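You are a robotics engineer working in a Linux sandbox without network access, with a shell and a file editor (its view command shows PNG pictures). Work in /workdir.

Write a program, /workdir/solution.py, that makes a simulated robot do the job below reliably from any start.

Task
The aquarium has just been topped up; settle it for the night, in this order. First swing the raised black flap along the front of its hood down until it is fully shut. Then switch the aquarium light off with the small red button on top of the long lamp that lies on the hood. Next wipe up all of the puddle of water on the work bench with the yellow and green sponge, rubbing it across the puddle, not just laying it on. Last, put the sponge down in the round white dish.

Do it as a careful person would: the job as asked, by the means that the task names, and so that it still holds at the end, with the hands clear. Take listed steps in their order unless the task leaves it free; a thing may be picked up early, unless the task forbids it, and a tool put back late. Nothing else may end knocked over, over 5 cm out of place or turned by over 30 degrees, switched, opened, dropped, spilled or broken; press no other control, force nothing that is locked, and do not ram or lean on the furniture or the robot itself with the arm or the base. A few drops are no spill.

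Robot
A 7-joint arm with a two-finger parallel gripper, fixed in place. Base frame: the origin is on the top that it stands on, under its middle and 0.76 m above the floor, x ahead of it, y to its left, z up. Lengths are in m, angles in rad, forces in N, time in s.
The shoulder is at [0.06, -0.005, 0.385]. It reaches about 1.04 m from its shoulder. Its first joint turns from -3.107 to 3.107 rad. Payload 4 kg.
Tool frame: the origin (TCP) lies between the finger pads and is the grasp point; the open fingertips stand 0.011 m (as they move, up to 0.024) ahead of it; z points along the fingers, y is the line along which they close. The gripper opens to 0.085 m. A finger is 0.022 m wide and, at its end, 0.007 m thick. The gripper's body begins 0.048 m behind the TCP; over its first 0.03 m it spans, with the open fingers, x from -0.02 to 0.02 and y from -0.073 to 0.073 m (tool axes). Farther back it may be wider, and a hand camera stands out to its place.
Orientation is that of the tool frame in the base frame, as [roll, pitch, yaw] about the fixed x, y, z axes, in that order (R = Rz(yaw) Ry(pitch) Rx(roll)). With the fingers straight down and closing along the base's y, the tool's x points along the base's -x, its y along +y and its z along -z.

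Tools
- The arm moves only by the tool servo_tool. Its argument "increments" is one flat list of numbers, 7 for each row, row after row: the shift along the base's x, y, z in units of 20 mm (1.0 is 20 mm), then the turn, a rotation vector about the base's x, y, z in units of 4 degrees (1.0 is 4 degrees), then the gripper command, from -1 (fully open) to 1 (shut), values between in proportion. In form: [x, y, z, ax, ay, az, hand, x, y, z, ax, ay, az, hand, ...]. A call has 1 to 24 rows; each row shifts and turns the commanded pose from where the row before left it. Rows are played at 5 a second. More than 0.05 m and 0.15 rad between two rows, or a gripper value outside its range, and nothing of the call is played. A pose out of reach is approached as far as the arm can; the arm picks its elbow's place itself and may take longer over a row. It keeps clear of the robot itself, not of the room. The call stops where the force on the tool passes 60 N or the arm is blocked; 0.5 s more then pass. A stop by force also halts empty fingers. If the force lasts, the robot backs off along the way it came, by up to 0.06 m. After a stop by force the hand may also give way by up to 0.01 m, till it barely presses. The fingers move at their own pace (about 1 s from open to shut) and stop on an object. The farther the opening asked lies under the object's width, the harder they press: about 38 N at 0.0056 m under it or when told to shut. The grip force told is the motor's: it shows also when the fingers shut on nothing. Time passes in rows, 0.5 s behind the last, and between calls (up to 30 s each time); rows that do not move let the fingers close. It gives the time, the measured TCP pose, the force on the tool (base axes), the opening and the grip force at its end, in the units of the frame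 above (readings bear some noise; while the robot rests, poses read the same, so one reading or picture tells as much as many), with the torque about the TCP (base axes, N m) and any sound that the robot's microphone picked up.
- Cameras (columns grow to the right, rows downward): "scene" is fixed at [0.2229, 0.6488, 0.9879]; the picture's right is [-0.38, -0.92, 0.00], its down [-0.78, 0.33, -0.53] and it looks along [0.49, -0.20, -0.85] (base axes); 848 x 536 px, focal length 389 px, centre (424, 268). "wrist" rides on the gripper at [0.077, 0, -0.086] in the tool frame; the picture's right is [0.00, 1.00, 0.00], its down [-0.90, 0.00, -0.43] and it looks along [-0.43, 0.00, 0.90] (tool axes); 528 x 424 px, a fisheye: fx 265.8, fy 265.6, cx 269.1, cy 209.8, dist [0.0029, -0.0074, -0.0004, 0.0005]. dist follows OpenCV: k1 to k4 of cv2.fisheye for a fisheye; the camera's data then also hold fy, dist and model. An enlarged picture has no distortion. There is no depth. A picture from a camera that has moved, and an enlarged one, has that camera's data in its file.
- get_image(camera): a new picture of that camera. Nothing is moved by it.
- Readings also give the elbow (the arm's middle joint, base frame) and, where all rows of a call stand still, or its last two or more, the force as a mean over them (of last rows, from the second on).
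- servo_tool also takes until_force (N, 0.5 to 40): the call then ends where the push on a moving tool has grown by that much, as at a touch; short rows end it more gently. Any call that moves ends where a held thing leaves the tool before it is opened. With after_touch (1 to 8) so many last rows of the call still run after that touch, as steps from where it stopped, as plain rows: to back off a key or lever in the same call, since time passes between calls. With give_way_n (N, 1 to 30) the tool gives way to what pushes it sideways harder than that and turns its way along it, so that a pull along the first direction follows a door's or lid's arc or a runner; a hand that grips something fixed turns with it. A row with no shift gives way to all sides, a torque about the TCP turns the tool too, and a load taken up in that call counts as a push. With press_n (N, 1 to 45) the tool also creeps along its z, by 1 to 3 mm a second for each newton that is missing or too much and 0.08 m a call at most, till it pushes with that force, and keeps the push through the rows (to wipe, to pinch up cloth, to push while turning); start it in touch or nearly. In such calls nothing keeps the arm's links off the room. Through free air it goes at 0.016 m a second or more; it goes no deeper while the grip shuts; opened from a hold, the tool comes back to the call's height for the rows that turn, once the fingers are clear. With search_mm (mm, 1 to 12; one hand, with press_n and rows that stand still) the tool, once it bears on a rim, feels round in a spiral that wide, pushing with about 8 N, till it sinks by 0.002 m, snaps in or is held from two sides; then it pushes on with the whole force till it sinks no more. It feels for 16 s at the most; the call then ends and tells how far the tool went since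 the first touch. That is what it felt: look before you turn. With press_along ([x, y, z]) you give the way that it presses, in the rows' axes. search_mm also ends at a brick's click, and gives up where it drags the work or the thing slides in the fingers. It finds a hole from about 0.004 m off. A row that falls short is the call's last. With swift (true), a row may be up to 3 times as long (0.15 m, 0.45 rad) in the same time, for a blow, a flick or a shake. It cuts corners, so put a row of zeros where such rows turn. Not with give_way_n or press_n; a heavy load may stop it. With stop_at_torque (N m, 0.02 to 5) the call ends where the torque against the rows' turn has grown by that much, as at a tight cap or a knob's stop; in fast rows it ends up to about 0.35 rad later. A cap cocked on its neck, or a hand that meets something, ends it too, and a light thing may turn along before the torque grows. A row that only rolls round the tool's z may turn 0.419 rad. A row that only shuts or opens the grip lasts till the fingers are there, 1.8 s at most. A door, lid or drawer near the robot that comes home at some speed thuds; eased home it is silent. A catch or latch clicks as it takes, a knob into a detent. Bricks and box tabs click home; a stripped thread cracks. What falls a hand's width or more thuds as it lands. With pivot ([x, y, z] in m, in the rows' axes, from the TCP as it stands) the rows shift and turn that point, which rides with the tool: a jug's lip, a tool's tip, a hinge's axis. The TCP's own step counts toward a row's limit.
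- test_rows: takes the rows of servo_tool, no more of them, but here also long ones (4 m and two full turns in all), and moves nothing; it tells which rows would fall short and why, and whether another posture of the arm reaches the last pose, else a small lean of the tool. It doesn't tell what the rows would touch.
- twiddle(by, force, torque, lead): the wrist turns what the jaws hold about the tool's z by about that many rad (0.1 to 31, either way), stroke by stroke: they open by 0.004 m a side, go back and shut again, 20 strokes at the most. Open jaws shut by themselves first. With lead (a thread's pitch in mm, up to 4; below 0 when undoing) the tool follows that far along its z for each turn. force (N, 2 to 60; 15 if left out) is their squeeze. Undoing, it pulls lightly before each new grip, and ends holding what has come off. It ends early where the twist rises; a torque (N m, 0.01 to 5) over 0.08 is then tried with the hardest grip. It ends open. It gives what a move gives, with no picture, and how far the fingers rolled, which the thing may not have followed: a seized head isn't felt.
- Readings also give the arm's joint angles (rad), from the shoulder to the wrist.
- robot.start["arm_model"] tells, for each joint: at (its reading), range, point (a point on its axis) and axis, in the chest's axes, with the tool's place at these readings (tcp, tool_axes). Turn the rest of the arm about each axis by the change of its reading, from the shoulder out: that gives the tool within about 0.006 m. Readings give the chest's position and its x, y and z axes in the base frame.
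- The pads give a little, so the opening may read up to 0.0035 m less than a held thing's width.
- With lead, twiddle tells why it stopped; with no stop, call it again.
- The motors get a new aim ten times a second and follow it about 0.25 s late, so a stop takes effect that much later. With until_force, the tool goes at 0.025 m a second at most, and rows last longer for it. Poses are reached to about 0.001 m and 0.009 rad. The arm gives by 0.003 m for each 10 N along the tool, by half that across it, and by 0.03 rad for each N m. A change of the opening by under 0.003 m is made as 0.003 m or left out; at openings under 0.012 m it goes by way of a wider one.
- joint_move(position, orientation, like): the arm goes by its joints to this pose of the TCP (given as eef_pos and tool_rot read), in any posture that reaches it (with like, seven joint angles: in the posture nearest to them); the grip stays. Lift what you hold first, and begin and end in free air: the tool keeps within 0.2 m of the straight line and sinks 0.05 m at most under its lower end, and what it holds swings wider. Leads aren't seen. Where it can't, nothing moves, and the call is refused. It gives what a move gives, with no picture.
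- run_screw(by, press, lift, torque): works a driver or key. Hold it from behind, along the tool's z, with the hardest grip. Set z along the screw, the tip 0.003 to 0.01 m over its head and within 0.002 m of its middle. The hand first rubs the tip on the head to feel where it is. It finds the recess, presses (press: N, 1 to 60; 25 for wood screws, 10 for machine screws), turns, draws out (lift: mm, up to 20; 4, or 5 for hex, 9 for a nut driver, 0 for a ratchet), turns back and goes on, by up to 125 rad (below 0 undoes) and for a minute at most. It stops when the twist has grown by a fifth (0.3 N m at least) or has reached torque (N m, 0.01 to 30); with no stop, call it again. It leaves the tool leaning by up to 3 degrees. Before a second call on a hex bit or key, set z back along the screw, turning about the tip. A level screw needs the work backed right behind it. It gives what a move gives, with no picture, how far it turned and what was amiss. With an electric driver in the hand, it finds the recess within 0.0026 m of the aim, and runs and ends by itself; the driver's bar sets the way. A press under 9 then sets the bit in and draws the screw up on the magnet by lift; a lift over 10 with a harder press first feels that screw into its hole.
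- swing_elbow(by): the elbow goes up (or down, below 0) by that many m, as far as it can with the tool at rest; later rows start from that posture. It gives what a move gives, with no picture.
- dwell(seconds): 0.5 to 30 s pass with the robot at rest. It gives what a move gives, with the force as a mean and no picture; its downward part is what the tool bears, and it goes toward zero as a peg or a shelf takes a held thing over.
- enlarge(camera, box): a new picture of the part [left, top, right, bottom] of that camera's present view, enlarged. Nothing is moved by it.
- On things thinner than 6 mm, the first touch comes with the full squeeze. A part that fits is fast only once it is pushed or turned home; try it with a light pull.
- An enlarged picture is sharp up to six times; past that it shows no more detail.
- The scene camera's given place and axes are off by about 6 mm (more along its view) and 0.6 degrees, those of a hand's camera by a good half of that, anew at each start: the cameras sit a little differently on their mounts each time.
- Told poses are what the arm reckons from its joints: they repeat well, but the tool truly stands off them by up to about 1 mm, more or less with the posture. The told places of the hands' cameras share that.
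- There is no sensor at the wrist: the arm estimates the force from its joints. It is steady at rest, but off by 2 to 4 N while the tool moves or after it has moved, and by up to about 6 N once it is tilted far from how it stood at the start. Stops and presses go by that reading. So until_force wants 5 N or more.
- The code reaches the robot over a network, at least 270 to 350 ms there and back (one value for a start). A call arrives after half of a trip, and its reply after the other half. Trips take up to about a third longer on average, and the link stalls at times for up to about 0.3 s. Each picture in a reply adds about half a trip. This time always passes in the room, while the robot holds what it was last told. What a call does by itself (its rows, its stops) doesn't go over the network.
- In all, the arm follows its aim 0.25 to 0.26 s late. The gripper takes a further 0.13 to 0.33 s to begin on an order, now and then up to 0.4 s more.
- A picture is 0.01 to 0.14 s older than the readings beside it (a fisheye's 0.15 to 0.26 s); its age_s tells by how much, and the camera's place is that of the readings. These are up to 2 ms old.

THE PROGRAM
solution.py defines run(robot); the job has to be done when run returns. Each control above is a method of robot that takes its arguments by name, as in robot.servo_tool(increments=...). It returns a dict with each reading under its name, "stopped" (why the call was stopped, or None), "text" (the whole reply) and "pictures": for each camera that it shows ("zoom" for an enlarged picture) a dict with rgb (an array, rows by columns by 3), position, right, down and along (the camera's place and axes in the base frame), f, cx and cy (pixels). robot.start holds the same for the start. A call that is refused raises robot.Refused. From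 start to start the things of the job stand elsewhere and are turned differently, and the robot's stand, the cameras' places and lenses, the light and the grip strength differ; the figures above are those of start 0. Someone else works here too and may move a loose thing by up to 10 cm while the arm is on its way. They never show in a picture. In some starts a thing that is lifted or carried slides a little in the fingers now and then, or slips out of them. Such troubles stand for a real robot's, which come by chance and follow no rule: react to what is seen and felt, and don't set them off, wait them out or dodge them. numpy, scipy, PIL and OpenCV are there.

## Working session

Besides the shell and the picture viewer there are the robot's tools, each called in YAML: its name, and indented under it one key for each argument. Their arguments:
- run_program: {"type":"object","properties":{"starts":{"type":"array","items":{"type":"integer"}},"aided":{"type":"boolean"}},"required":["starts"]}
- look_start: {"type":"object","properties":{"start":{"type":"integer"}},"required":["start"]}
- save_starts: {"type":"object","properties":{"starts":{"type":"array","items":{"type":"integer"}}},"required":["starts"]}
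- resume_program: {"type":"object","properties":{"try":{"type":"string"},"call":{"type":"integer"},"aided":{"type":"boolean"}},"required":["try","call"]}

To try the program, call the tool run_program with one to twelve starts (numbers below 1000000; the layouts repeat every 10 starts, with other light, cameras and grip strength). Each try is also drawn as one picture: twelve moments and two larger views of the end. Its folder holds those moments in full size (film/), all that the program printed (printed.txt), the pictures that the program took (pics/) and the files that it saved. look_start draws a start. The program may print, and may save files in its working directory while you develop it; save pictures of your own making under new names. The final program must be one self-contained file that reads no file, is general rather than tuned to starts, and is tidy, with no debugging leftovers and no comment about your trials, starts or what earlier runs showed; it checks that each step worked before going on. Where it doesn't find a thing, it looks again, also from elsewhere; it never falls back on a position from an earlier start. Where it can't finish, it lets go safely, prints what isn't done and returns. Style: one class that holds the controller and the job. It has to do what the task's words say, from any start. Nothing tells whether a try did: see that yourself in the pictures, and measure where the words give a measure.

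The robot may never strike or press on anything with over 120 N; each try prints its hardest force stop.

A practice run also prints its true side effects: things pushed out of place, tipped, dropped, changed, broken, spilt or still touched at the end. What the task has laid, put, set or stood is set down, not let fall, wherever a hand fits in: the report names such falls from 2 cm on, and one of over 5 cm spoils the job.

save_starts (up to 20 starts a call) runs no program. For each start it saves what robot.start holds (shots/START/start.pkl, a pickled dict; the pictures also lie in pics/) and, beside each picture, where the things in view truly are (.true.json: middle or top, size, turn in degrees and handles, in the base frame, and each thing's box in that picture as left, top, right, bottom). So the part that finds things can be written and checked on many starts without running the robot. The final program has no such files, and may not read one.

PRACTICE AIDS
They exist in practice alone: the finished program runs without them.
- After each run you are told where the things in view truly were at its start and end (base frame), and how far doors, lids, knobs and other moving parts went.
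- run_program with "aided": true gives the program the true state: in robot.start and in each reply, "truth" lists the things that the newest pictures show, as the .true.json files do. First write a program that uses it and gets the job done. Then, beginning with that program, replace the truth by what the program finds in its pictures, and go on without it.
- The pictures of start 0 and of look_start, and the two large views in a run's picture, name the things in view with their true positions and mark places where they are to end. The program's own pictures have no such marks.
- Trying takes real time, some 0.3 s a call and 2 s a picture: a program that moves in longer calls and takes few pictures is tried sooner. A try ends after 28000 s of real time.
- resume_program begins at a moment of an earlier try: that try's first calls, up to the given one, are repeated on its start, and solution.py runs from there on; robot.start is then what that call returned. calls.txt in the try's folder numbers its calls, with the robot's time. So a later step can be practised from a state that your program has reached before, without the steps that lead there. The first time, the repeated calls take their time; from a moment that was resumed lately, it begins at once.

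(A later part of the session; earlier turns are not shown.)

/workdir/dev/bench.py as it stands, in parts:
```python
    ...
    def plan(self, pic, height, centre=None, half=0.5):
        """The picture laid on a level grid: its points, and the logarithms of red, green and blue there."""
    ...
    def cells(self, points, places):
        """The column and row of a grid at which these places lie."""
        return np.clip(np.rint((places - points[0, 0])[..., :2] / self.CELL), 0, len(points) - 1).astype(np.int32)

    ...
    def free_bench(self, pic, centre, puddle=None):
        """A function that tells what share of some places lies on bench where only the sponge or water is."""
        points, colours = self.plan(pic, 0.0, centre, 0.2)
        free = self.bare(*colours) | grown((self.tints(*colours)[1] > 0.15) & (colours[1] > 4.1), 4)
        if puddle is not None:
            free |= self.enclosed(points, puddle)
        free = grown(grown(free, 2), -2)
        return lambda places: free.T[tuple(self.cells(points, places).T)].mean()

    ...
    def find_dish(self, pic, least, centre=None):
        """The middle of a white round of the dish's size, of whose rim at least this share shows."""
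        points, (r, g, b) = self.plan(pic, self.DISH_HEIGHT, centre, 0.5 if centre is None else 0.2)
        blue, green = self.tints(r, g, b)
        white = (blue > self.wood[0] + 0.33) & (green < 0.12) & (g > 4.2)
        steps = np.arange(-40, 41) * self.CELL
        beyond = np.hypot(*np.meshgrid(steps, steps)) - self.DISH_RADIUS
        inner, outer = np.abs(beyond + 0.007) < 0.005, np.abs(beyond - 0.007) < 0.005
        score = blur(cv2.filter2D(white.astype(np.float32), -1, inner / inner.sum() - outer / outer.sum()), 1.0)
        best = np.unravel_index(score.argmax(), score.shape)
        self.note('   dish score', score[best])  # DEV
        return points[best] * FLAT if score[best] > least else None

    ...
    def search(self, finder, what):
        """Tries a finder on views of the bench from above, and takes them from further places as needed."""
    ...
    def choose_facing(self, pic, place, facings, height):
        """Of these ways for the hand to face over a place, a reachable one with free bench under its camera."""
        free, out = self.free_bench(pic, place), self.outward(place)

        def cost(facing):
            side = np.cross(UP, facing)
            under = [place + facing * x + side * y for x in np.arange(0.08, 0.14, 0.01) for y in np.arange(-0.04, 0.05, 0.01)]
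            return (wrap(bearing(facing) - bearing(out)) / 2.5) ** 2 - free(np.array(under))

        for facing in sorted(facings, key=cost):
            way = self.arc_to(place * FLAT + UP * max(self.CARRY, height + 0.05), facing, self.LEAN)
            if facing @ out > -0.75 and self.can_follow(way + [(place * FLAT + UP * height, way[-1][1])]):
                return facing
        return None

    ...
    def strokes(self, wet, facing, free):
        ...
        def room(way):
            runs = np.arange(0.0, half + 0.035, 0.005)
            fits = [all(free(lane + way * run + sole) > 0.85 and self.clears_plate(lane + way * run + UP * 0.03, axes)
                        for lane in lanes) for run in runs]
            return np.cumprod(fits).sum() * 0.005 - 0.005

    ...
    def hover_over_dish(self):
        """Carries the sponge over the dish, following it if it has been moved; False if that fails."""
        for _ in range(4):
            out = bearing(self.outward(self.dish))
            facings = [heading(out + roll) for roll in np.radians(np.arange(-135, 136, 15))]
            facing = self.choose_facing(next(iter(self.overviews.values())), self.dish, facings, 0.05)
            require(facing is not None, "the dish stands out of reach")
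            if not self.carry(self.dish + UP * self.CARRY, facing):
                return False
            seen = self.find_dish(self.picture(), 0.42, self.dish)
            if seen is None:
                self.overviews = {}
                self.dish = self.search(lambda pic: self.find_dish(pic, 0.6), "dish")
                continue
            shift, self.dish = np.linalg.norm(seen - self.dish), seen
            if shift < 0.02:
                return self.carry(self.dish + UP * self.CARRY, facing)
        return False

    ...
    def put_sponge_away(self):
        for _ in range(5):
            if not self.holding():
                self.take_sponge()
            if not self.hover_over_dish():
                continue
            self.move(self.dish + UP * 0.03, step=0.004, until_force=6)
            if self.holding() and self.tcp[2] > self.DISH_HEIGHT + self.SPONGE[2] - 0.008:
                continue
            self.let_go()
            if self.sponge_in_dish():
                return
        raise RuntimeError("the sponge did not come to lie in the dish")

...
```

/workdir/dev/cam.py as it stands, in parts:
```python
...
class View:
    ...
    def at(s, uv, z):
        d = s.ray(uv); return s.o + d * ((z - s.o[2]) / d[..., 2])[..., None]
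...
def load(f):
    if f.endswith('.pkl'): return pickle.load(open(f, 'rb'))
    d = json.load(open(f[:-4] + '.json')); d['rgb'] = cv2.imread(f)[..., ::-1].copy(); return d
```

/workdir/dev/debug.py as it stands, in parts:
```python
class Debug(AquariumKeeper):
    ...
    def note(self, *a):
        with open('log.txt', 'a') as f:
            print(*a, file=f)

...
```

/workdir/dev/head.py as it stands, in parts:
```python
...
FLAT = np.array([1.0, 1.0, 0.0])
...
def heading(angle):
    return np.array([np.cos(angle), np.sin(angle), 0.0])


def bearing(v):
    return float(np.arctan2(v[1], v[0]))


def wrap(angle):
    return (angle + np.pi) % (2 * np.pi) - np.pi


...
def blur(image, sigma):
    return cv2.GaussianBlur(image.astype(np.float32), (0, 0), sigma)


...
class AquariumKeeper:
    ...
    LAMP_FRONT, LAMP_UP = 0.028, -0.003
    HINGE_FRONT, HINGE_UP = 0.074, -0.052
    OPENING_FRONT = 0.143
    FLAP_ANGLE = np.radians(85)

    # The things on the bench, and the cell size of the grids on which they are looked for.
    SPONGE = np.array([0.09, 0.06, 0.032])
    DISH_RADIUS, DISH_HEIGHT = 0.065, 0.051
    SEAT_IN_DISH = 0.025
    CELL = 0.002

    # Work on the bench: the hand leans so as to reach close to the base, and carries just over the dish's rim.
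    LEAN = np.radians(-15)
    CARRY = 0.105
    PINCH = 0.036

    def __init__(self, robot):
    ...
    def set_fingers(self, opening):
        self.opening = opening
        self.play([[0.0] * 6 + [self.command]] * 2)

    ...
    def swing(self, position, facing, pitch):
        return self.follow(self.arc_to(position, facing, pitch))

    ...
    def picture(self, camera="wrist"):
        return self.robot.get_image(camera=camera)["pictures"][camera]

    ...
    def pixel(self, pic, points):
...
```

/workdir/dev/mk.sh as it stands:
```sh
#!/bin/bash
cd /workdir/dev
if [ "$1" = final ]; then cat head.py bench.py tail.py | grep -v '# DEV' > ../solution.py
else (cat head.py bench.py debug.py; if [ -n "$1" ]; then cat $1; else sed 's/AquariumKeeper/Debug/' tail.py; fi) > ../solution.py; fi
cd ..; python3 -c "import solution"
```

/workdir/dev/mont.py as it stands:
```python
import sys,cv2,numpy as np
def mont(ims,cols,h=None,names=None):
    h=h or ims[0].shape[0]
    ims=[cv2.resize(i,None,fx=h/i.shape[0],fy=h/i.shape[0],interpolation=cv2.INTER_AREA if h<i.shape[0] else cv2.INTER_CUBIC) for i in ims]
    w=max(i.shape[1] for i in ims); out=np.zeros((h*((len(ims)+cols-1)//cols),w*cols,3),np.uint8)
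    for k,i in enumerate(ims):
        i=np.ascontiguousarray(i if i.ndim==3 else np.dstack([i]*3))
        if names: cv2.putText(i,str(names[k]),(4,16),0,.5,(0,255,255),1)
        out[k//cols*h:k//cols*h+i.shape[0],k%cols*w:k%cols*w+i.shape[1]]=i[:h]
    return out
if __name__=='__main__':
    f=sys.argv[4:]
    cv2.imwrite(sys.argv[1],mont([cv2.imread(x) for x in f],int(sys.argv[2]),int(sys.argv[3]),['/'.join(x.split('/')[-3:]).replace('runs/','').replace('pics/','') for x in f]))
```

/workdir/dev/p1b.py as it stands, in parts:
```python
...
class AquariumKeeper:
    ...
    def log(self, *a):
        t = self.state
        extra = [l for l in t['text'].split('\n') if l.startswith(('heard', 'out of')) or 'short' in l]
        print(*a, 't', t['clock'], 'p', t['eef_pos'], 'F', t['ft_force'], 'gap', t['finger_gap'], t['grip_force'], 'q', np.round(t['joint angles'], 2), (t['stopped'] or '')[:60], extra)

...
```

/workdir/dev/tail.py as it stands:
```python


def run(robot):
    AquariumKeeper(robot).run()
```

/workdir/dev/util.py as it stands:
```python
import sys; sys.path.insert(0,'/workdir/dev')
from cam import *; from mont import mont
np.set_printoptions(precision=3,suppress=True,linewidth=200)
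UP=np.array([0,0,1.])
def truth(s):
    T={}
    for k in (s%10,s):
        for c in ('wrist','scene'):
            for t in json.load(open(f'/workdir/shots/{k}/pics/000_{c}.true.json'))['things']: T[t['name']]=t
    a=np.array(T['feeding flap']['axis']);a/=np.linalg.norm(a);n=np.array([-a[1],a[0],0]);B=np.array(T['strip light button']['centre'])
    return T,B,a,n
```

View /workdir/runs/013_start3/film.png

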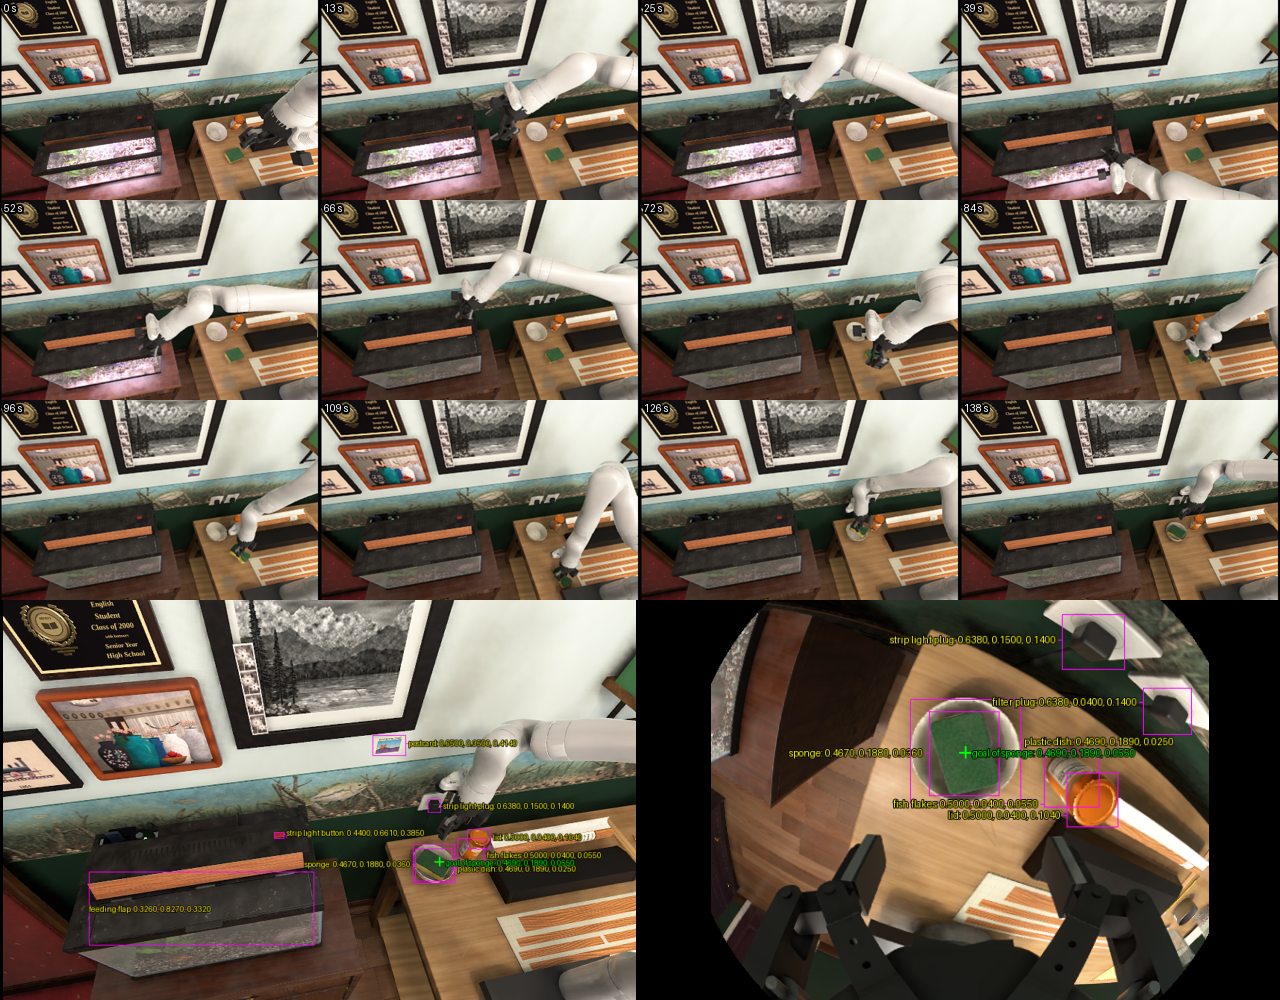

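```bash
cd /workdir; python3 dev/mont.py v/m.png 4 320 $(for s in 0 2 3; do ls runs/013_start$s/pics/*wrist.png | tail -4; done)
```

```text
(no output)
```

View /workdir/v/m.png

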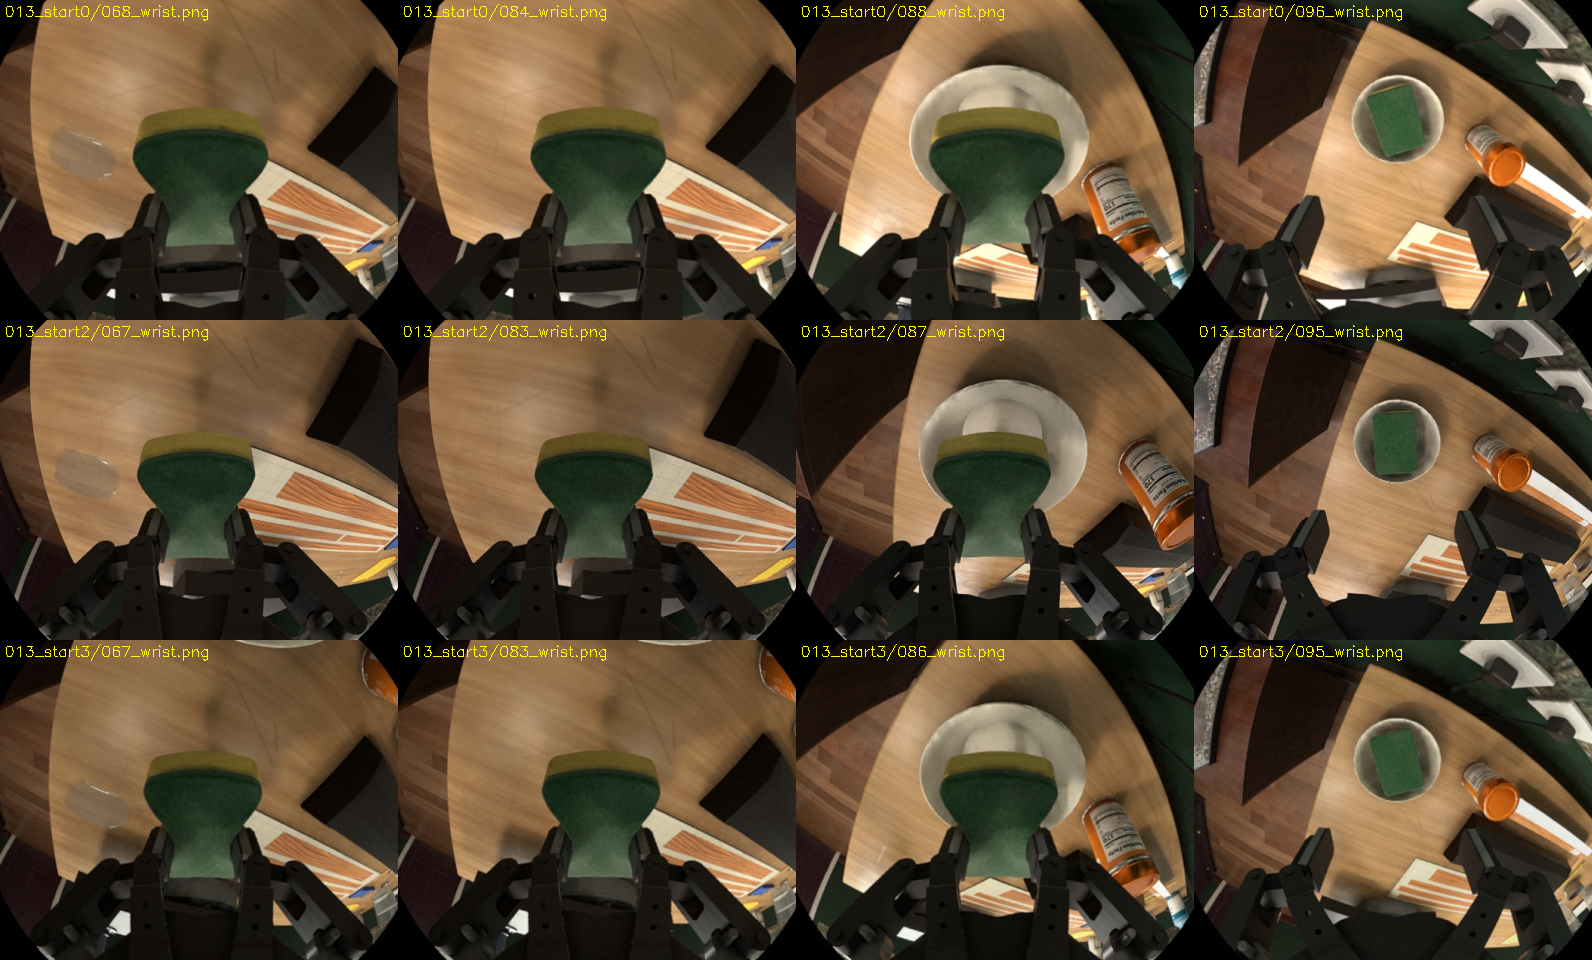

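```bash
cd /workdir/dev; cat > t10.py <<'E'
from util import *
import glob
fs=sorted(glob.glob('/workdir/runs/013_start3/pics/*wrist.png'))
print([f[-13:] for f in fs])
v=View(load(fs[-2])); print(v.at([118,285],0))
ims=[]
for f in [fs[-8],fs[-4],fs[-3],fs[-2],fs[-1]]:
    v=View(load(f)); ims.append(v.plan(np.array([0.08,0.32,0]),np.array([1.,0,0]),np.array([0,-1.,0]),400,400,0.0005)[...,::-1])
cv2.imwrite('/workdir/v/m.png',mont(ims,3,400,[f[-13:] for f in [fs[-8],fs[-4],fs[-3],fs[-2],fs[-1]]]))
E
python3 t10.py
```

```text
['000_wrist.png', '004_wrist.png', '006_wrist.png', '009_wrist.png', '011_wrist.png', '028_wrist.png', '037_wrist.png', '045_wrist.png', '048_wrist.png', '050_wrist.png', '054_wrist.png', '057_wrist.png', '061_wrist.png', '067_wrist.png', '083_wrist.png', '086_wrist.png', '095_wrist.png']
[0.195 0.224 0.   ]
```

View /workdir/v/m.png

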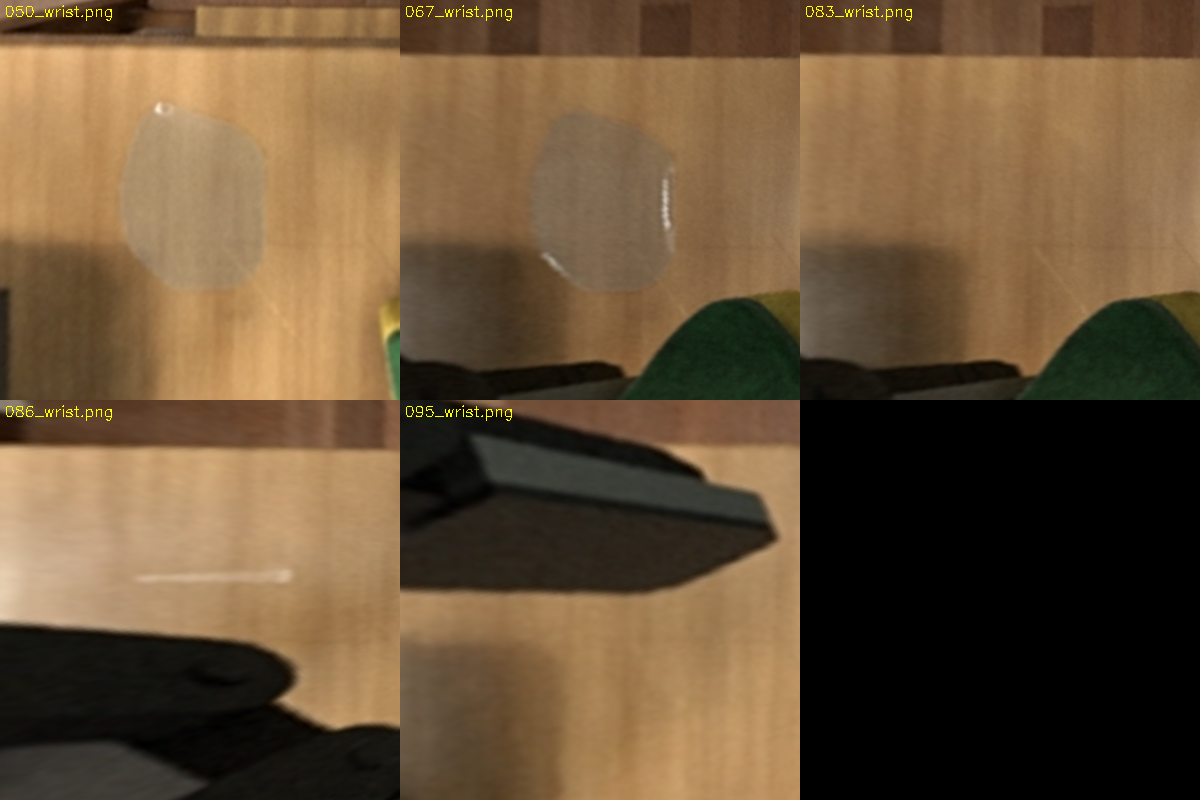

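```bash
cd /workdir/dev; tail -3 ../runs/013_start3/calls.txt; cat > ex4.py <<'E'


def run(robot):
    import pickle
    robot.start.setdefault("arm_model", {'point': [[0, 0, 0], [0.06, 0, 0]]})
    robot.start.setdefault("chest position", np.array([0, 0, 0.385]))
    k = Debug(robot); k.shoulder = np.array([0.06, 0, 0.385])
    P = np.array([0.18, 0.225, 0.0])
    def zoom(name):
        pic = k.picture(); u, v = k.pixel(pic, P)
        box = [int(max(u - 60, 0)), int(max(v - 50, 0)), int(min(u + 60, 527)), int(min(v + 50, 423))]
        z = robot.enlarge(camera='wrist', box=box)['pictures']['zoom']
        pickle.dump(z, open(name + '.pkl', 'wb')); cv2.imwrite(name + '.png', z['rgb'][..., ::-1])
    k.set_fingers(0.0)
    k.swing(np.array([0.4634, 0.1887, 0.13]), np.array([0.7607, 0.6491, 0]), k.LEAN); zoom('z0')
    k.swing(np.array([0.36, 0.17, 0.11]), heading(0.7), k.LEAN); zoom('z1')
    k.swing(np.array([0.25, 0.19, 0.08]), heading(0.7), k.LEAN); zoom('z2')
    k.swing(np.array([0.18, 0.24, 0.14]), heading(1.1), k.LEAN); zoom('z3')
E
./mk.sh ex4.py
```

```text
73 135.7 s servo_tool
74 137.1 s servo_tool
75 137.4 s get_image
```

resume_program:
  try: "runs/013_start3"
  call: 75
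  aided: true

```text
start 3: the program ran to its end; ended at 151 s after 13 calls; force stops 0; side effects: none; picture: runs/014_start3/film.png
truly, at the start (base frame, m): feeding flap middle [0.362, 0.827, 0.373], turned to 85.0 degrees (shut 0.0, open 100.0); strip light button middle [0.44, 0.661, 0.385], slid to -0.0 (shut 0.0, open 0.003); sponge middle [0.312, 0.132, 0.016]; plastic dish middle [0.47, 0.19, 0.025], turned -90.0 degrees; red goldfish middle [0.331, 0.665, 0.302], turned 94.0 degrees
truly, at the end (base frame, m): feeding flap middle [0.326, 0.827, 0.332], turned to -0.0 degrees (shut 0.0, open 100.0); strip light button middle [0.44, 0.661, 0.385], slid to -0.0 (shut 0.0, open 0.003); sponge middle [0.467, 0.188, 0.036]; plastic dish middle [0.469, 0.189, 0.025], turned -90.0 degrees; short woodgrain strip middle [0.168, -0.093, 0.004], turned -90.0 degrees; lid middle [0.5, 0.04, 0.104], turned -90.0 degrees; fish flakes middle [0.5, 0.04, 0.055], turned -90.0 degrees
truly, parts that move: feeding flap turns from 0 (shut) to 100 (open) degrees: 85 at the start, -0 to 85 on the way, -0 at the end; strip light button slides from 0 (shut) to 3 (open) mm: -0 at the start, -0 to 2 on the way, -0 at the end; filter button slides from 0 (shut) to 3 (open) mm: -0 at the start, -0 to -0 on the way, -0 at the end
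```

```bash
cd /workdir; python3 dev/mont.py v/m.png 2 500 runs/014_start3/z{0,1,2,3}.png
```

```text
(no output)
```

View /workdir/v/m.png

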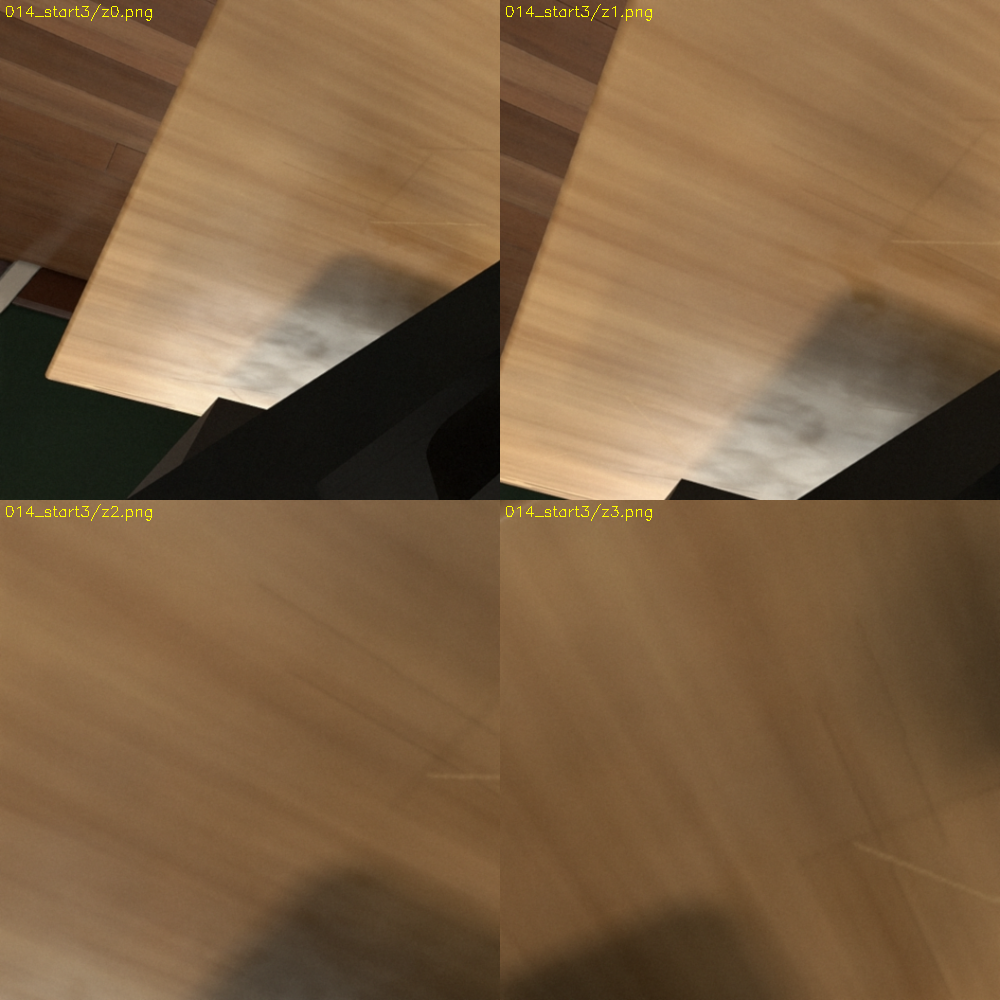

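```bash
cd /workdir/dev; python3 - <<'E'
s=open('bench.py').read()
old=s[s.index("        steps = np.arange(-40, 41) * self.CELL\n"):s.index("        best = np.unravel_index(score.argmax(), score.shape)\n        self.note('   dish")]
new='''        steps = np.arange(-42, 43) * self.CELL
        score = np.zeros(white.shape)
        for scale in (0.94, 1.0, 1.06):
            beyond = np.hypot(*np.meshgrid(steps, steps)) - self.DISH_RADIUS * scale
            inner, outer = np.abs(beyond + 0.007) < 0.005, np.abs(beyond - 0.007) < 0.005
            rim = cv2.filter2D(white.astype(np.float32), -1, inner / inner.sum() - outer / outer.sum())
            score = np.maximum(score, blur(rim, 1.0))
'''
s=s.replace(old,new)
old=s[s.index("            under = [place + facing"):s.index("        for facing in sorted(facings, key=cost)")]
new='''            under = np.array([place + facing * x + side * y for x in np.linspace(0.08, 0.14, 7) for y in np.linspace(-0.04, 0.04, 9)])
            low = np.linalg.norm((under - self.dish) * FLAT, axis=1) < self.DISH_RADIUS + 0.02
            return (wrap(bearing(facing) - bearing(out)) / 4) ** 2 - np.mean(free(under) | low)

'''
s=s.replace(old,new)
s=s.replace('''"""A function that tells what share of some places lies on bench where only the sponge or water is."""''','''"""A function that tells which of some places lie on bench where nothing but the sponge or water is."""''')
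s=s.replace("return lambda places: free.T[tuple(self.cells(points, places).T)].mean()","return lambda places: free.T[tuple(self.cells(points, places).T)]")
s=s.replace("free(lane + way * run + sole) > 0.85 and","free(lane + way * run + sole).mean() > 0.85 and")
s=s.replace("self.find_dish(self.picture(), 0.42, self.dish)","self.find_dish(self.picture(), 0.45, self.dish)")
s=s.replace("self.DISH_HEIGHT + self.SPONGE[2] - 0.008","self.DISH_HEIGHT + self.SPONGE[2] - 0.012")
open('bench.py','w').write(s)
s=open('head.py').read()
s=s.replace("SEAT_IN_DISH = 0.025","SEAT_IN_DISH = 0.02")
open('head.py','w').write(s)
E
./mk.sh; cat > sum.py <<'E'
import sys,re,glob
for r in sorted(glob.glob('/workdir/runs/%s_start*'%sys.argv[1])):
    L=open(r+'/log.txt').read().split('\n')
    g=lambda p:[m.groups() if len(m.groups())>1 else m.group(1) for l in L for m in [re.search(p,l)] if m]
    f=lambda v,n=2:' '.join(str(round(float(x),n)) for x in v)
    br=[float(x) for x in g(r'tank_brightness -> (\S+)')]
    print(r.split('/')[-1],'| tap',' '.join('None' if x=='None' else str(round(float(x)*1000)) for x in g(r'== tap -> (\S+)')),'| light',f([b/br[0] for b in br[1:]]),'| pud',f(g(r'puddle score (\S+)')),'/',f(g(r'puddle score \S+ (\S+)')[:1]),'| dish',f(g(r'dish score (\S+)')),
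      '| closein',''.join(x[0] for x in g(r'close_in_on_sponge -> (\S+)')),'takes',len(g(r'(== take_sponge)')),'| water',[(round(float(a),2),round(float(b),2),c) for a,b,c in g(r'seen (\S+) contrast (\S+) change \S+ wet (\S+)')],'| over',f(g(r'overrun (\S+)'),3),'| indish',''.join(x[0] for x in g(r'sponge_in_dish -> (\S+)')),'| cf',''.join(x[0] for x in g(r'can_follow -> (\S+)')))
    for l in L:
        if l.startswith('servo') and ('out of' in l or 'short' in l or ('stopped' in l and 'as much as' not in l)): print('     ',l[:30],l[l.index(' q ['):][:230])
E
```

```text
(no output)
```

run_program:
  starts: [101,104,105,106,107,108,109,110,112,113]

```text
start 101: the program ran to its end; ended at 132 s after 75 calls; force stops 0; side effects: none; picture: runs/015_start101/film.png
truly, at the start (base frame, m): feeding flap middle [0.876, 0.365, 0.373], turned to 85.0 degrees (shut 0.0, open 100.0); strip light button middle [0.814, 0.192, 0.385], slid to -0.0 (shut 0.0, open 0.003); sponge middle [0.397, -0.085, 0.016]; plastic dish middle [0.502, -0.163, 0.025], turned -135.0 degrees
truly, at the end (base frame, m): feeding flap middle [0.85, 0.39, 0.332], turned to -0.0 degrees (shut 0.0, open 100.0); strip light button middle [0.815, 0.192, 0.385], slid to -0.0 (shut 0.0, open 0.003); sponge middle [0.497, -0.159, 0.035]; plastic dish middle [0.499, -0.16, 0.025], turned -135.0 degrees; strip light plug middle [0.593, -0.31, 0.14], turned -135.0 degrees; lid middle [0.417, -0.29, 0.104], turned -135.0 degrees; filter plug middle [0.515, -0.387, 0.14], turned -135.0 degrees; fish flakes middle [0.417, -0.29, 0.055], turned -135.0 degrees; postcard middle [0.742, -0.176, 0.414], turned -135.0 degrees
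truly, parts that move: feeding flap turns from 0 (shut) to 100 (open) degrees: 85 at the start, -0 to 85 on the way, -0 at the end; strip light button slides from 0 (shut) to 3 (open) mm: -0 at the start, -0 to 1.9 on the way, -0 at the end; filter button slides from 0 (shut) to 3 (open) mm: -0 at the start, -0 to -0 on the way, -0 at the end
Flap shut, light off, puddle wiped up, sponge in the dish.

start 104: the program ran to its end; ended at 145 s after 75 calls; force stops 0; side effects: none; picture: runs/015_start104/film.png
truly, at the start (base frame, m): feeding flap middle [0.877, -0.362, 0.373], turned to 85.0 degrees (shut 0.0, open 100.0); strip light button middle [0.711, -0.44, 0.385], slid to -0.0 (shut 0.0, open 0.003); sponge middle [0.175, -0.314, 0.016]; plastic dish middle [0.297, -0.469, 0.025], turned 86.0 degrees; postcard middle [0.4, -0.65, 0.414], turned 180.0 degrees
truly, at the end (base frame, m): feeding flap middle [0.877, -0.326, 0.332], turned to -0.0 degrees (shut 0.0, open 100.0); strip light button middle [0.711, -0.441, 0.385], slid to -0.0 (shut 0.0, open 0.003); sponge middle [0.3, -0.469, 0.036]; plastic dish middle [0.297, -0.469, 0.025], turned 86.0 degrees; strip light plug middle [0.2, -0.638, 0.14], turned 180.0 degrees; lid middle [0.09, -0.5, 0.104], turned 180.0 degrees; postcard middle [0.4, -0.65, 0.414], turned 180.0 degrees; filter plug middle [0.09, -0.638, 0.14], turned 180.0 degrees; fish flakes middle [0.09, -0.5, 0.055], turned 180.0 degrees
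truly, parts that move: feeding flap turns from 0 (shut) to 100 (open) degrees: 85 at the start, -0 to 85 on the way, -0 at the end; strip light button slides from 0 (shut) to 3 (open) mm: -0 at the start, -0 to 0.8 on the way, -0 at the end; filter button slides from 0 (shut) to 3 (open) mm: -0 at the start, -0 to -0 on the way, -0 at the end
Flap shut, light off, puddle wiped up, sponge in the dish.

start 105: the program ran to its end; ended at 132 s after 75 calls; force stops 0; side effects: none; picture: runs/015_start105/film.png
truly, at the start (base frame, m): feeding flap middle [0.876, 0.365, 0.373], turned to 85.0 degrees (shut 0.0, open 100.0); strip light button middle [0.814, 0.192, 0.385], slid to -0.0 (shut 0.0, open 0.003); sponge middle [0.357, -0.112, 0.016]; plastic dish middle [0.502, -0.163, 0.025], turned -135.0 degrees
truly, at the end (base frame, m): feeding flap middle [0.85, 0.39, 0.332], turned to -0.0 degrees (shut 0.0, open 100.0); strip light button middle [0.814, 0.192, 0.385], slid to -0.0 (shut 0.0, open 0.003); sponge middle [0.501, -0.158, 0.035]; plastic dish middle [0.501, -0.162, 0.025], turned -135.0 degrees; strip light plug middle [0.593, -0.31, 0.14], turned -135.0 degrees; lid middle [0.417, -0.29, 0.104], turned -135.0 degrees; filter plug middle [0.515, -0.387, 0.14], turned -135.0 degrees; fish flakes middle [0.417, -0.29, 0.055], turned -135.0 degrees; postcard middle [0.742, -0.176, 0.414], turned -135.0 degrees
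truly, parts that move: feeding flap turns from 0 (shut) to 100 (open) degrees: 85 at the start, -0 to 85 on the way, -0 at the end; strip light button slides from 0 (shut) to 3 (open) mm: -0 at the start, -0 to 1 on the way, -0 at the end; filter button slides from 0 (shut) to 3 (open) mm: -0 at the start, -0 to -0 on the way, -0 at the end
Flap shut, light off, puddle wiped up, sponge in the dish.

start 106: the program ran to its end; ended at 137 s after 75 calls; force stops 0; side effects: none; picture: runs/015_start106/film.png
truly, at the start (base frame, m): feeding flap middle [0.876, 0.364, 0.373], turned to 85.0 degrees (shut 0.0, open 100.0); strip light button middle [0.814, 0.192, 0.385], slid to -0.0 (shut 0.0, open 0.003); sponge middle [0.346, -0.097, 0.016]; plastic dish middle [0.493, -0.162, 0.025], turned -53.0 degrees
truly, at the end (base frame, m): feeding flap middle [0.85, 0.39, 0.332], turned to -0.0 degrees (shut 0.0, open 100.0); sponge middle [0.492, -0.159, 0.035]; plastic dish middle [0.493, -0.162, 0.025], turned -53.0 degrees; strip light plug middle [0.593, -0.31, 0.14], turned -135.0 degrees; lid middle [0.417, -0.29, 0.104], turned -135.0 degrees; filter plug middle [0.515, -0.388, 0.14], turned -135.0 degrees; fish flakes middle [0.417, -0.29, 0.055], turned -135.0 degrees; postcard middle [0.742, -0.176, 0.414], turned -135.0 degrees
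truly, parts that move: feeding flap turns from 0 (shut) to 100 (open) degrees: 85 at the start, -0 to 85 on the way, -0 at the end; strip light button slides from 0 (shut) to 3 (open) mm: -0 at the start, -0 to 1.6 on the way, -0 at the end; filter button slides from 0 (shut) to 3 (open) mm: -0 at the start, -0 to -0 on the way, -0 at the end
Flap shut, light off, puddle wiped up, sponge in the dish.

start 107: the program ran to its end; ended at 139 s after 75 calls; force stops 0; side effects: none; picture: runs/015_start107/film.png
truly, at the start (base frame, m): feeding flap middle [0.876, 0.365, 0.373], turned to 85.0 degrees (shut 0.0, open 100.0); sponge middle [0.358, -0.113, 0.016]; plastic dish middle [0.502, -0.163, 0.025], turned -135.0 degrees
truly, at the end (base frame, m): feeding flap middle [0.85, 0.39, 0.332], turned to -0.0 degrees (shut 0.0, open 100.0); sponge middle [0.502, -0.166, 0.036]; plastic dish middle [0.502, -0.163, 0.025], turned -135.0 degrees; strip light plug middle [0.593, -0.31, 0.14], turned -135.0 degrees; lid middle [0.417, -0.29, 0.104], turned -135.0 degrees; filter plug middle [0.515, -0.387, 0.14], turned -135.0 degrees; fish flakes middle [0.417, -0.29, 0.055], turned -135.0 degrees; postcard middle [0.742, -0.176, 0.414], turned -135.0 degrees
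truly, parts that move: feeding flap turns from 0 (shut) to 100 (open) degrees: 85 at the start, -0 to 85 on the way, -0 at the end; strip light button slides from 0 (shut) to 3 (open) mm: -0 at the start, -0 to 0.8 on the way, -0 at the end; filter button slides from 0 (shut) to 3 (open) mm: -0 at the start, -0 to -0 on the way, -0 at the end
Flap shut, light off, puddle wiped up, sponge in the dish.

start 108: the program ran to its end; ended at 142 s after 75 calls; force stops 0; side effects: none; picture: runs/015_start108/film.png
truly, at the start (base frame, m): feeding flap middle [0.877, -0.362, 0.373], turned to 85.0 degrees (shut 0.0, open 100.0); sponge middle [0.191, -0.294, 0.016]; plastic dish middle [0.281, -0.463, 0.025], turned -99.0 degrees; postcard middle [0.4, -0.65, 0.414], turned 180.0 degrees
truly, at the end (base frame, m): feeding flap middle [0.877, -0.326, 0.332], turned to -0.0 degrees (shut 0.0, open 100.0); sponge middle [0.283, -0.462, 0.036]; plastic dish middle [0.281, -0.463, 0.025], turned -99.0 degrees; strip light plug middle [0.2, -0.638, 0.14], turned 180.0 degrees; lid middle [0.09, -0.5, 0.104], turned 180.0 degrees; filter plug middle [0.09, -0.638, 0.14], turned 180.0 degrees; fish flakes middle [0.09, -0.5, 0.055], turned 180.0 degrees; postcard middle [0.4, -0.65, 0.414], turned 180.0 degrees
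truly, parts that move: feeding flap turns from 0 (shut) to 100 (open) degrees: 85 at the start, -0 to 85 on the way, -0 at the end; strip light button slides from 0 (shut) to 3 (open) mm: -0 at the start, -0 to 1.9 on the way, -0 at the end; filter button slides from 0 (shut) to 3 (open) mm: -0 at the start, -0 to -0 on the way, -0 at the end
Flap shut, light off, puddle wiped up, sponge in the dish.

start 109: the program ran to its end; ended at 47 s after 23 calls; force stops 0; side effects: sponge was laid on the spill, not wiped over it; picture: runs/015_start109/film.png
truly, at the start (base frame, m): feeding flap middle [0.362, 0.827, 0.373], turned to 85.0 degrees (shut 0.0, open 100.0); strip light button middle [0.44, 0.661, 0.385], slid to -0.0 (shut 0.0, open 0.003); sponge middle [0.336, 0.159, 0.016]; plastic dish middle [0.47, 0.19, 0.025], turned -90.0 degrees; postcard middle [0.65, 0.35, 0.414], turned -90.0 degrees; book middle [0.55, -0.197, 0.672], turned -90.0 degrees; book middle [0.55, -0.23, 0.68], turned -90.0 degrees
truly, at the end (base frame, m): feeding flap middle [0.326, 0.827, 0.332], turned to -0.0 degrees (shut 0.0, open 100.0); strip light button middle [0.441, 0.661, 0.385], slid to -0.0 (shut 0.0, open 0.003); sponge middle [0.336, 0.159, 0.016]; plastic dish middle [0.47, 0.19, 0.025], turned -90.0 degrees; woodgrain film middle [0.385, 0.831, 0.361], turned -90.0 degrees; aquarium strip light middle [0.436, 0.832, 0.358], turned -90.0 degrees; aquarium hood middle [0.424, 0.843, 0.324], turned -90.0 degrees; photo strip middle [0.629, 0.675, 0.616], turned -90.0 degrees
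truly, parts that move: feeding flap turns from 0 (shut) to 100 (open) degrees: 85 at the start, -0 to 85 on the way, -0 at the end; strip light button slides from 0 (shut) to 3 (open) mm: -0 at the start, -0 to -0 on the way, -0 at the end; filter button slides from 0 (shut) to 3 (open) mm: -0 at the start, -0 to -0 on the way, -0 at the end
Stopped because the hand did not get above the hood. Not done: shut the flap, switch the light off, wipe up the puddle, put the sponge in the dish.

start 110: the program ran to its end; ended at 137 s after 75 calls; force stops 0; side effects: none; picture: runs/015_start110/film.png
truly, at the start (base frame, m): feeding flap middle [0.876, 0.365, 0.373], turned to 85.0 degrees (shut 0.0, open 100.0); strip light button middle [0.814, 0.192, 0.385], slid to -0.0 (shut 0.0, open 0.003); sponge middle [0.391, -0.08, 0.016]; plastic dish middle [0.502, -0.163, 0.025], turned -135.0 degrees
truly, at the end (base frame, m): feeding flap middle [0.85, 0.39, 0.332], turned to -0.0 degrees (shut 0.0, open 100.0); strip light button middle [0.814, 0.192, 0.385], slid to -0.0 (shut 0.0, open 0.003); sponge middle [0.501, -0.162, 0.036]; plastic dish middle [0.502, -0.163, 0.025], turned -135.0 degrees; strip light plug middle [0.593, -0.31, 0.14], turned -135.0 degrees; lid middle [0.417, -0.29, 0.104], turned -135.0 degrees; filter plug middle [0.515, -0.387, 0.14], turned -135.0 degrees; fish flakes middle [0.417, -0.29, 0.055], turned -135.0 degrees; postcard middle [0.742, -0.176, 0.414], turned -135.0 degrees
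truly, parts that move: feeding flap turns from 0 (shut) to 100 (open) degrees: 85 at the start, -0 to 85 on the way, -0 at the end; strip light button slides from 0 (shut) to 3 (open) mm: -0 at the start, -0 to 1.7 on the way, -0 at the end; filter button slides from 0 (shut) to 3 (open) mm: -0 at the start, -0 to -0 on the way, -0 at the end
Flap shut, light off, puddle wiped up, sponge in the dish.

start 112: the program ran to its end; ended at 138 s after 75 calls; force stops 0; side effects: none; picture: runs/015_start112/film.png
truly, at the start (base frame, m): feeding flap middle [0.877, -0.362, 0.373], turned to 85.0 degrees (shut 0.0, open 100.0); sponge middle [0.159, -0.21, 0.016]; plastic dish middle [0.251, -0.452, 0.025], turned -99.0 degrees
truly, at the end (base frame, m): feeding flap middle [0.877, -0.326, 0.332], turned to -0.0 degrees (shut 0.0, open 100.0); sponge middle [0.247, -0.452, 0.035]; plastic dish middle [0.25, -0.452, 0.025], turned -99.0 degrees; strip light plug middle [0.2, -0.638, 0.14], turned 180.0 degrees; lid middle [0.09, -0.5, 0.104], turned 180.0 degrees; fish flakes middle [0.09, -0.5, 0.055], turned 180.0 degrees; filter plug middle [0.09, -0.638, 0.14], turned 180.0 degrees; postcard middle [0.4, -0.65, 0.414], turned 180.0 degrees
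truly, parts that move: feeding flap turns from 0 (shut) to 100 (open) degrees: 85 at the start, -0 to 85 on the way, -0 at the end; strip light button slides from 0 (shut) to 3 (open) mm: -0 at the start, -0 to 1.8 on the way, -0 at the end; filter button slides from 0 (shut) to 3 (open) mm: -0 at the start, -0 to -0 on the way, -0 at the end; left bench drawer slides from 0 (shut) to 320 (open) mm: 0 at the start, 0 to 0 on the way, 0 at the end
Flap shut, light off, puddle wiped up, sponge in the dish.

start 113: the program ran to its end; ended at 136 s after 75 calls; force stops 0; side effects: none; picture: runs/015_start113/film.png
truly, at the start (base frame, m): feeding flap middle [0.362, 0.827, 0.373], turned to 85.0 degrees (shut 0.0, open 100.0); strip light button middle [0.44, 0.661, 0.385], slid to -0.0 (shut 0.0, open 0.003); sponge middle [0.312, 0.132, 0.016]; plastic dish middle [0.47, 0.19, 0.025], turned -90.0 degrees; book middle [0.55, -0.197, 0.672], turned -90.0 degrees; book middle [0.55, -0.23, 0.68], turned -90.0 degrees; postcard middle [0.65, 0.35, 0.414], turned -90.0 degrees; book middle [0.55, -0.267, 0.667], turned -90.0 degrees; book middle [0.55, -0.305, 0.657], turned -90.0 degrees
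truly, at the end (base frame, m): feeding flap middle [0.326, 0.827, 0.332], turned to -0.0 degrees (shut 0.0, open 100.0); strip light button middle [0.44, 0.661, 0.385], slid to -0.0 (shut 0.0, open 0.003); sponge middle [0.466, 0.189, 0.035]; plastic dish middle [0.468, 0.189, 0.025], turned -90.0 degrees; strip light plug middle [0.638, 0.15, 0.14], turned -90.0 degrees; lid middle [0.5, 0.04, 0.104], turned -90.0 degrees; filter plug middle [0.638, 0.04, 0.14], turned -90.0 degrees; fish flakes middle [0.5, 0.04, 0.055], turned -90.0 degrees; postcard middle [0.65, 0.35, 0.414], turned -90.0 degrees
truly, parts that move: feeding flap turns from 0 (shut) to 100 (open) degrees: 85 at the start, -0 to 85 on the way, -0 at the end; strip light button slides from 0 (shut) to 3 (open) mm: -0 at the start, -0 to 2 on the way, -0 at the end; filter button slides from 0 (shut) to 3 (open) mm: -0 at the start, -0 to -0 on the way, -0 at the end
Flap shut, light off, puddle wiped up, sponge in the dish.
```

```bash
cd /workdir; python3 dev/sum.py 015; cut -c1-420 runs/015_start109/log.txt | tail -14
```

```text
015_start101 | tap 1 -51 0 | light 0.45 | pud 0.12 0.14 / 0.04 | dish 0.95 0.61 0.89 | closein T takes 1 | water [(1.0, 0.19, '0')] | over 0.033 | indish T | cf TTTT
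015_start104 | tap -12 -51 2 | light 0.5 | pud 0.1 0.12 / 0.04 | dish 0.94 0.65 0.89 | closein T takes 1 | water [(1.0, 0.17, '0')] | over 0.033 | indish T | cf TTTT
015_start105 | tap 5 -51 1 | light 0.48 | pud 0.12 0.14 / 0.05 | dish 0.94 0.69 0.9 | closein T takes 1 | water [(1.0, 0.2, '0')] | over 0.034 | indish T | cf TTTT
015_start106 | tap -10 -51 1 | light 0.45 | pud 0.12 0.14 / 0.05 | dish 0.93 0.69 0.86 | closein T takes 1 | water [(1.0, 0.19, '0')] | over 0.033 | indish T | cf TTTT
015_start107 | tap -7 -51 2 | light 0.42 | pud 0.12 0.14 / 0.05 | dish 0.9 0.67 0.86 | closein T takes 1 | water [(1.0, 0.19, '0')] | over 0.035 | indish T | cf TTTT
015_start108 | tap 4 -51 1 | light 0.47 | pud 0.1 0.12 / 0.04 | dish 0.94 0.69 0.88 | closein T takes 1 | water [(1.0, 0.16, '0')] | over 0.035 | indish T | cf TTTT
015_start109 | tap -1 | light  | pud  /  | dish  | closein  takes 0 | water [] | over  | indish  | cf 
      servo 4 {} t 42.3 p [0.2749, 0  q [ 1.94  0.66  0.69  1.59  0.61  0.39 -0.21]  ["out of reach, approached as far as the arm can: row 1 (row 1: the arm would meet the robot's body; short by 0.01 m and 0.0 rad)"]
      servo 7 {} t 43.9 p [0.2753, 0  q [ 1.94  0.67  0.7   1.59  0.61  0.39 -0.21]  ["out of reach, approached as far as the arm can: row 1 (row 1: the arm would meet the robot's body; short by 0.035 m and 0.122 rad)"]
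      servo 7 {} t 46.0 p [0.2753, 0  q [ 1.94  0.67  0.7   1.59  0.61  0.39 -0.21]  ["out of reach, approached as far as the arm can: row 1 (row 1: the arm would meet the robot's body; short by 0.011 m and 0.122 rad)"]
      servo 3 {} t 47.2 p [0.2753, 0  q [ 1.94  0.67  0.7   1.59  0.61  0.39 -0.21]  ["out of reach, approached as far as the arm can: row 1 (row 1: the arm would meet the robot's body; short by 0.027 m and 0.0 rad)"]
015_start110 | tap -7 -51 1 | light 0.46 | pud 0.12 0.14 / 0.04 | dish 0.91 0.69 0.87 | closein T takes 1 | water [(1.0, 0.2, '0')] | over 0.031 | indish T | cf TTTT
015_start112 | tap 3 -51 1 | light 0.39 | pud 0.1 0.12 / 0.04 | dish 0.94 0.71 0.8 | closein T takes 1 | water [(1.0, 0.17, '0')] | over 0.032 | indish T | cf TTTT
015_start113 | tap 4 -52 0 | light 0.46 | pud 0.15 0.17 / 0.05 | dish 0.94 0.66 0.9 | closein T takes 1 | water [(1.0, 0.24, '0')] | over 0.027 | indish T | cf TTTT
servo 2 {} t 22.1 p [0.411, 0.6574, 0.4566] F [0.0, 0.3, -1.7] gap 0.0 24.5 q [ 0.88  0.74 -0.16  0.8  -0.24  1.11  0.65]  []
servo 1 {} t 23.2 p [0.4103, 0.656, 0.4262] F [1.1, -0.8, -1.7] gap 0.0 24.2 q [ 0.86  0.74 -0.18  0.89 -0.26  1.02  0.69]  []
servo 14 {'until_force': 7} t 26.0 p [0.4106, 0.6559, 0.4076] F [-0.1, -0.6, 0.1] gap 0.0 25.0 q [ 0.85  0.74 -0.19  0.95 -0.26  0.96  0.71] stopped in row 10: the force on the tool changed by as much as was asked; the commanded pose now lies on the r []
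servo 2 {} t 27.2 p [0.4094, 0.6568, 0.4579] F [0.1, -0.6, -1.9] gap 0.0 24.4 q [ 0.87  0.73 -0.18  0.82 -0.23  1.09  0.65]  []
== tap -> -0.0014394192811782976 t 27.2 q 
servo 3 {} t 28.8 p [0.3537, 0.6481, 0.4534] F [0.3, -1.8, -1.5] gap 0.03 0.0 q [ 1.02  0.63 -0.11  0.95 -0.11  1.05  0.53]  []
servo 9 {'until_force': 8} t 31.5 p [0.357, 0.6491, 0.4111] F [0.0, 1.3, 1.1] gap 0.03 0.1 q [ 1.    0.66 -0.13  1.05 -0.12  0.95  0.56]  []
servo 16 {'until_force': 15} t 35.6 p [0.309, 0.6486, 0.3894] F [0.5, 0.9, -1.0] gap 0.03 0.2 q [ 1.82  0.62  0.59  1.55  0.64  0.42 -0.15]  []
servo 24 {'until_force': 10} t 41.3 p [0.275, 0.6485, 0.3667] F [0.7, 0.8, -0.4] gap 0.03 0.0 q [ 1.94  0.66  0.69  1.59  0.61  0.39 -0.21]  ['heard: thud']
servo 4 {} t 42.3 p [0.2749, 0.6486, 0.3664] F [0.8, 0.7, -0.5] gap 0.03 0.2 q [ 1.94  0.66  0.69  1.59  0.61  0.39 -0.21]  ["out of reach, approached as far as the arm can: row 1 (row 1: the arm would meet the robot's body; short by 0.01 m and 0.0 rad)"]
== lower_flap -> None t 42.3 q 
servo 7 {} t 43.9 p [0.2753, 0.6484, 0.3664] F [-1.0, 0.9, -1.7] gap 0.0847 0.0 q [ 1.94  0.67  0.7   1.59  0.61  0.39 -0.21]  ["out of reach, approached as far as the arm can: row 1 (row 1: the arm would meet the robot's body; short by 0.035 m and 0.122 rad)"]
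servo 7 {} t 46.0 p [0.2753, 0.6484, 0.3663] F [-0.9, 1.0, -1.6] gap 0.0011 1.1 q [ 1.94  0.67  0.7   1.59  0.61  0.39 -0.21]  ["out of reach, approached as far as the arm can: row 1 (row 1: the arm would meet the robot's body; short by 0.011 m and 0.122 rad)"]
servo 3 {} t 47.2 p [0.2753, 0.6484, 0.3663] F [-0.7, 1.0, -1.7] gap 0.0 21.4 q [ 1.94  0.67  0.7   1.59  0.61  0.39 -0.21]  ["out of reach, approached as far as the arm can: row 1 (row 1: the arm would meet the robot's body; short by 0.027 m and 0.0 rad)"]
```

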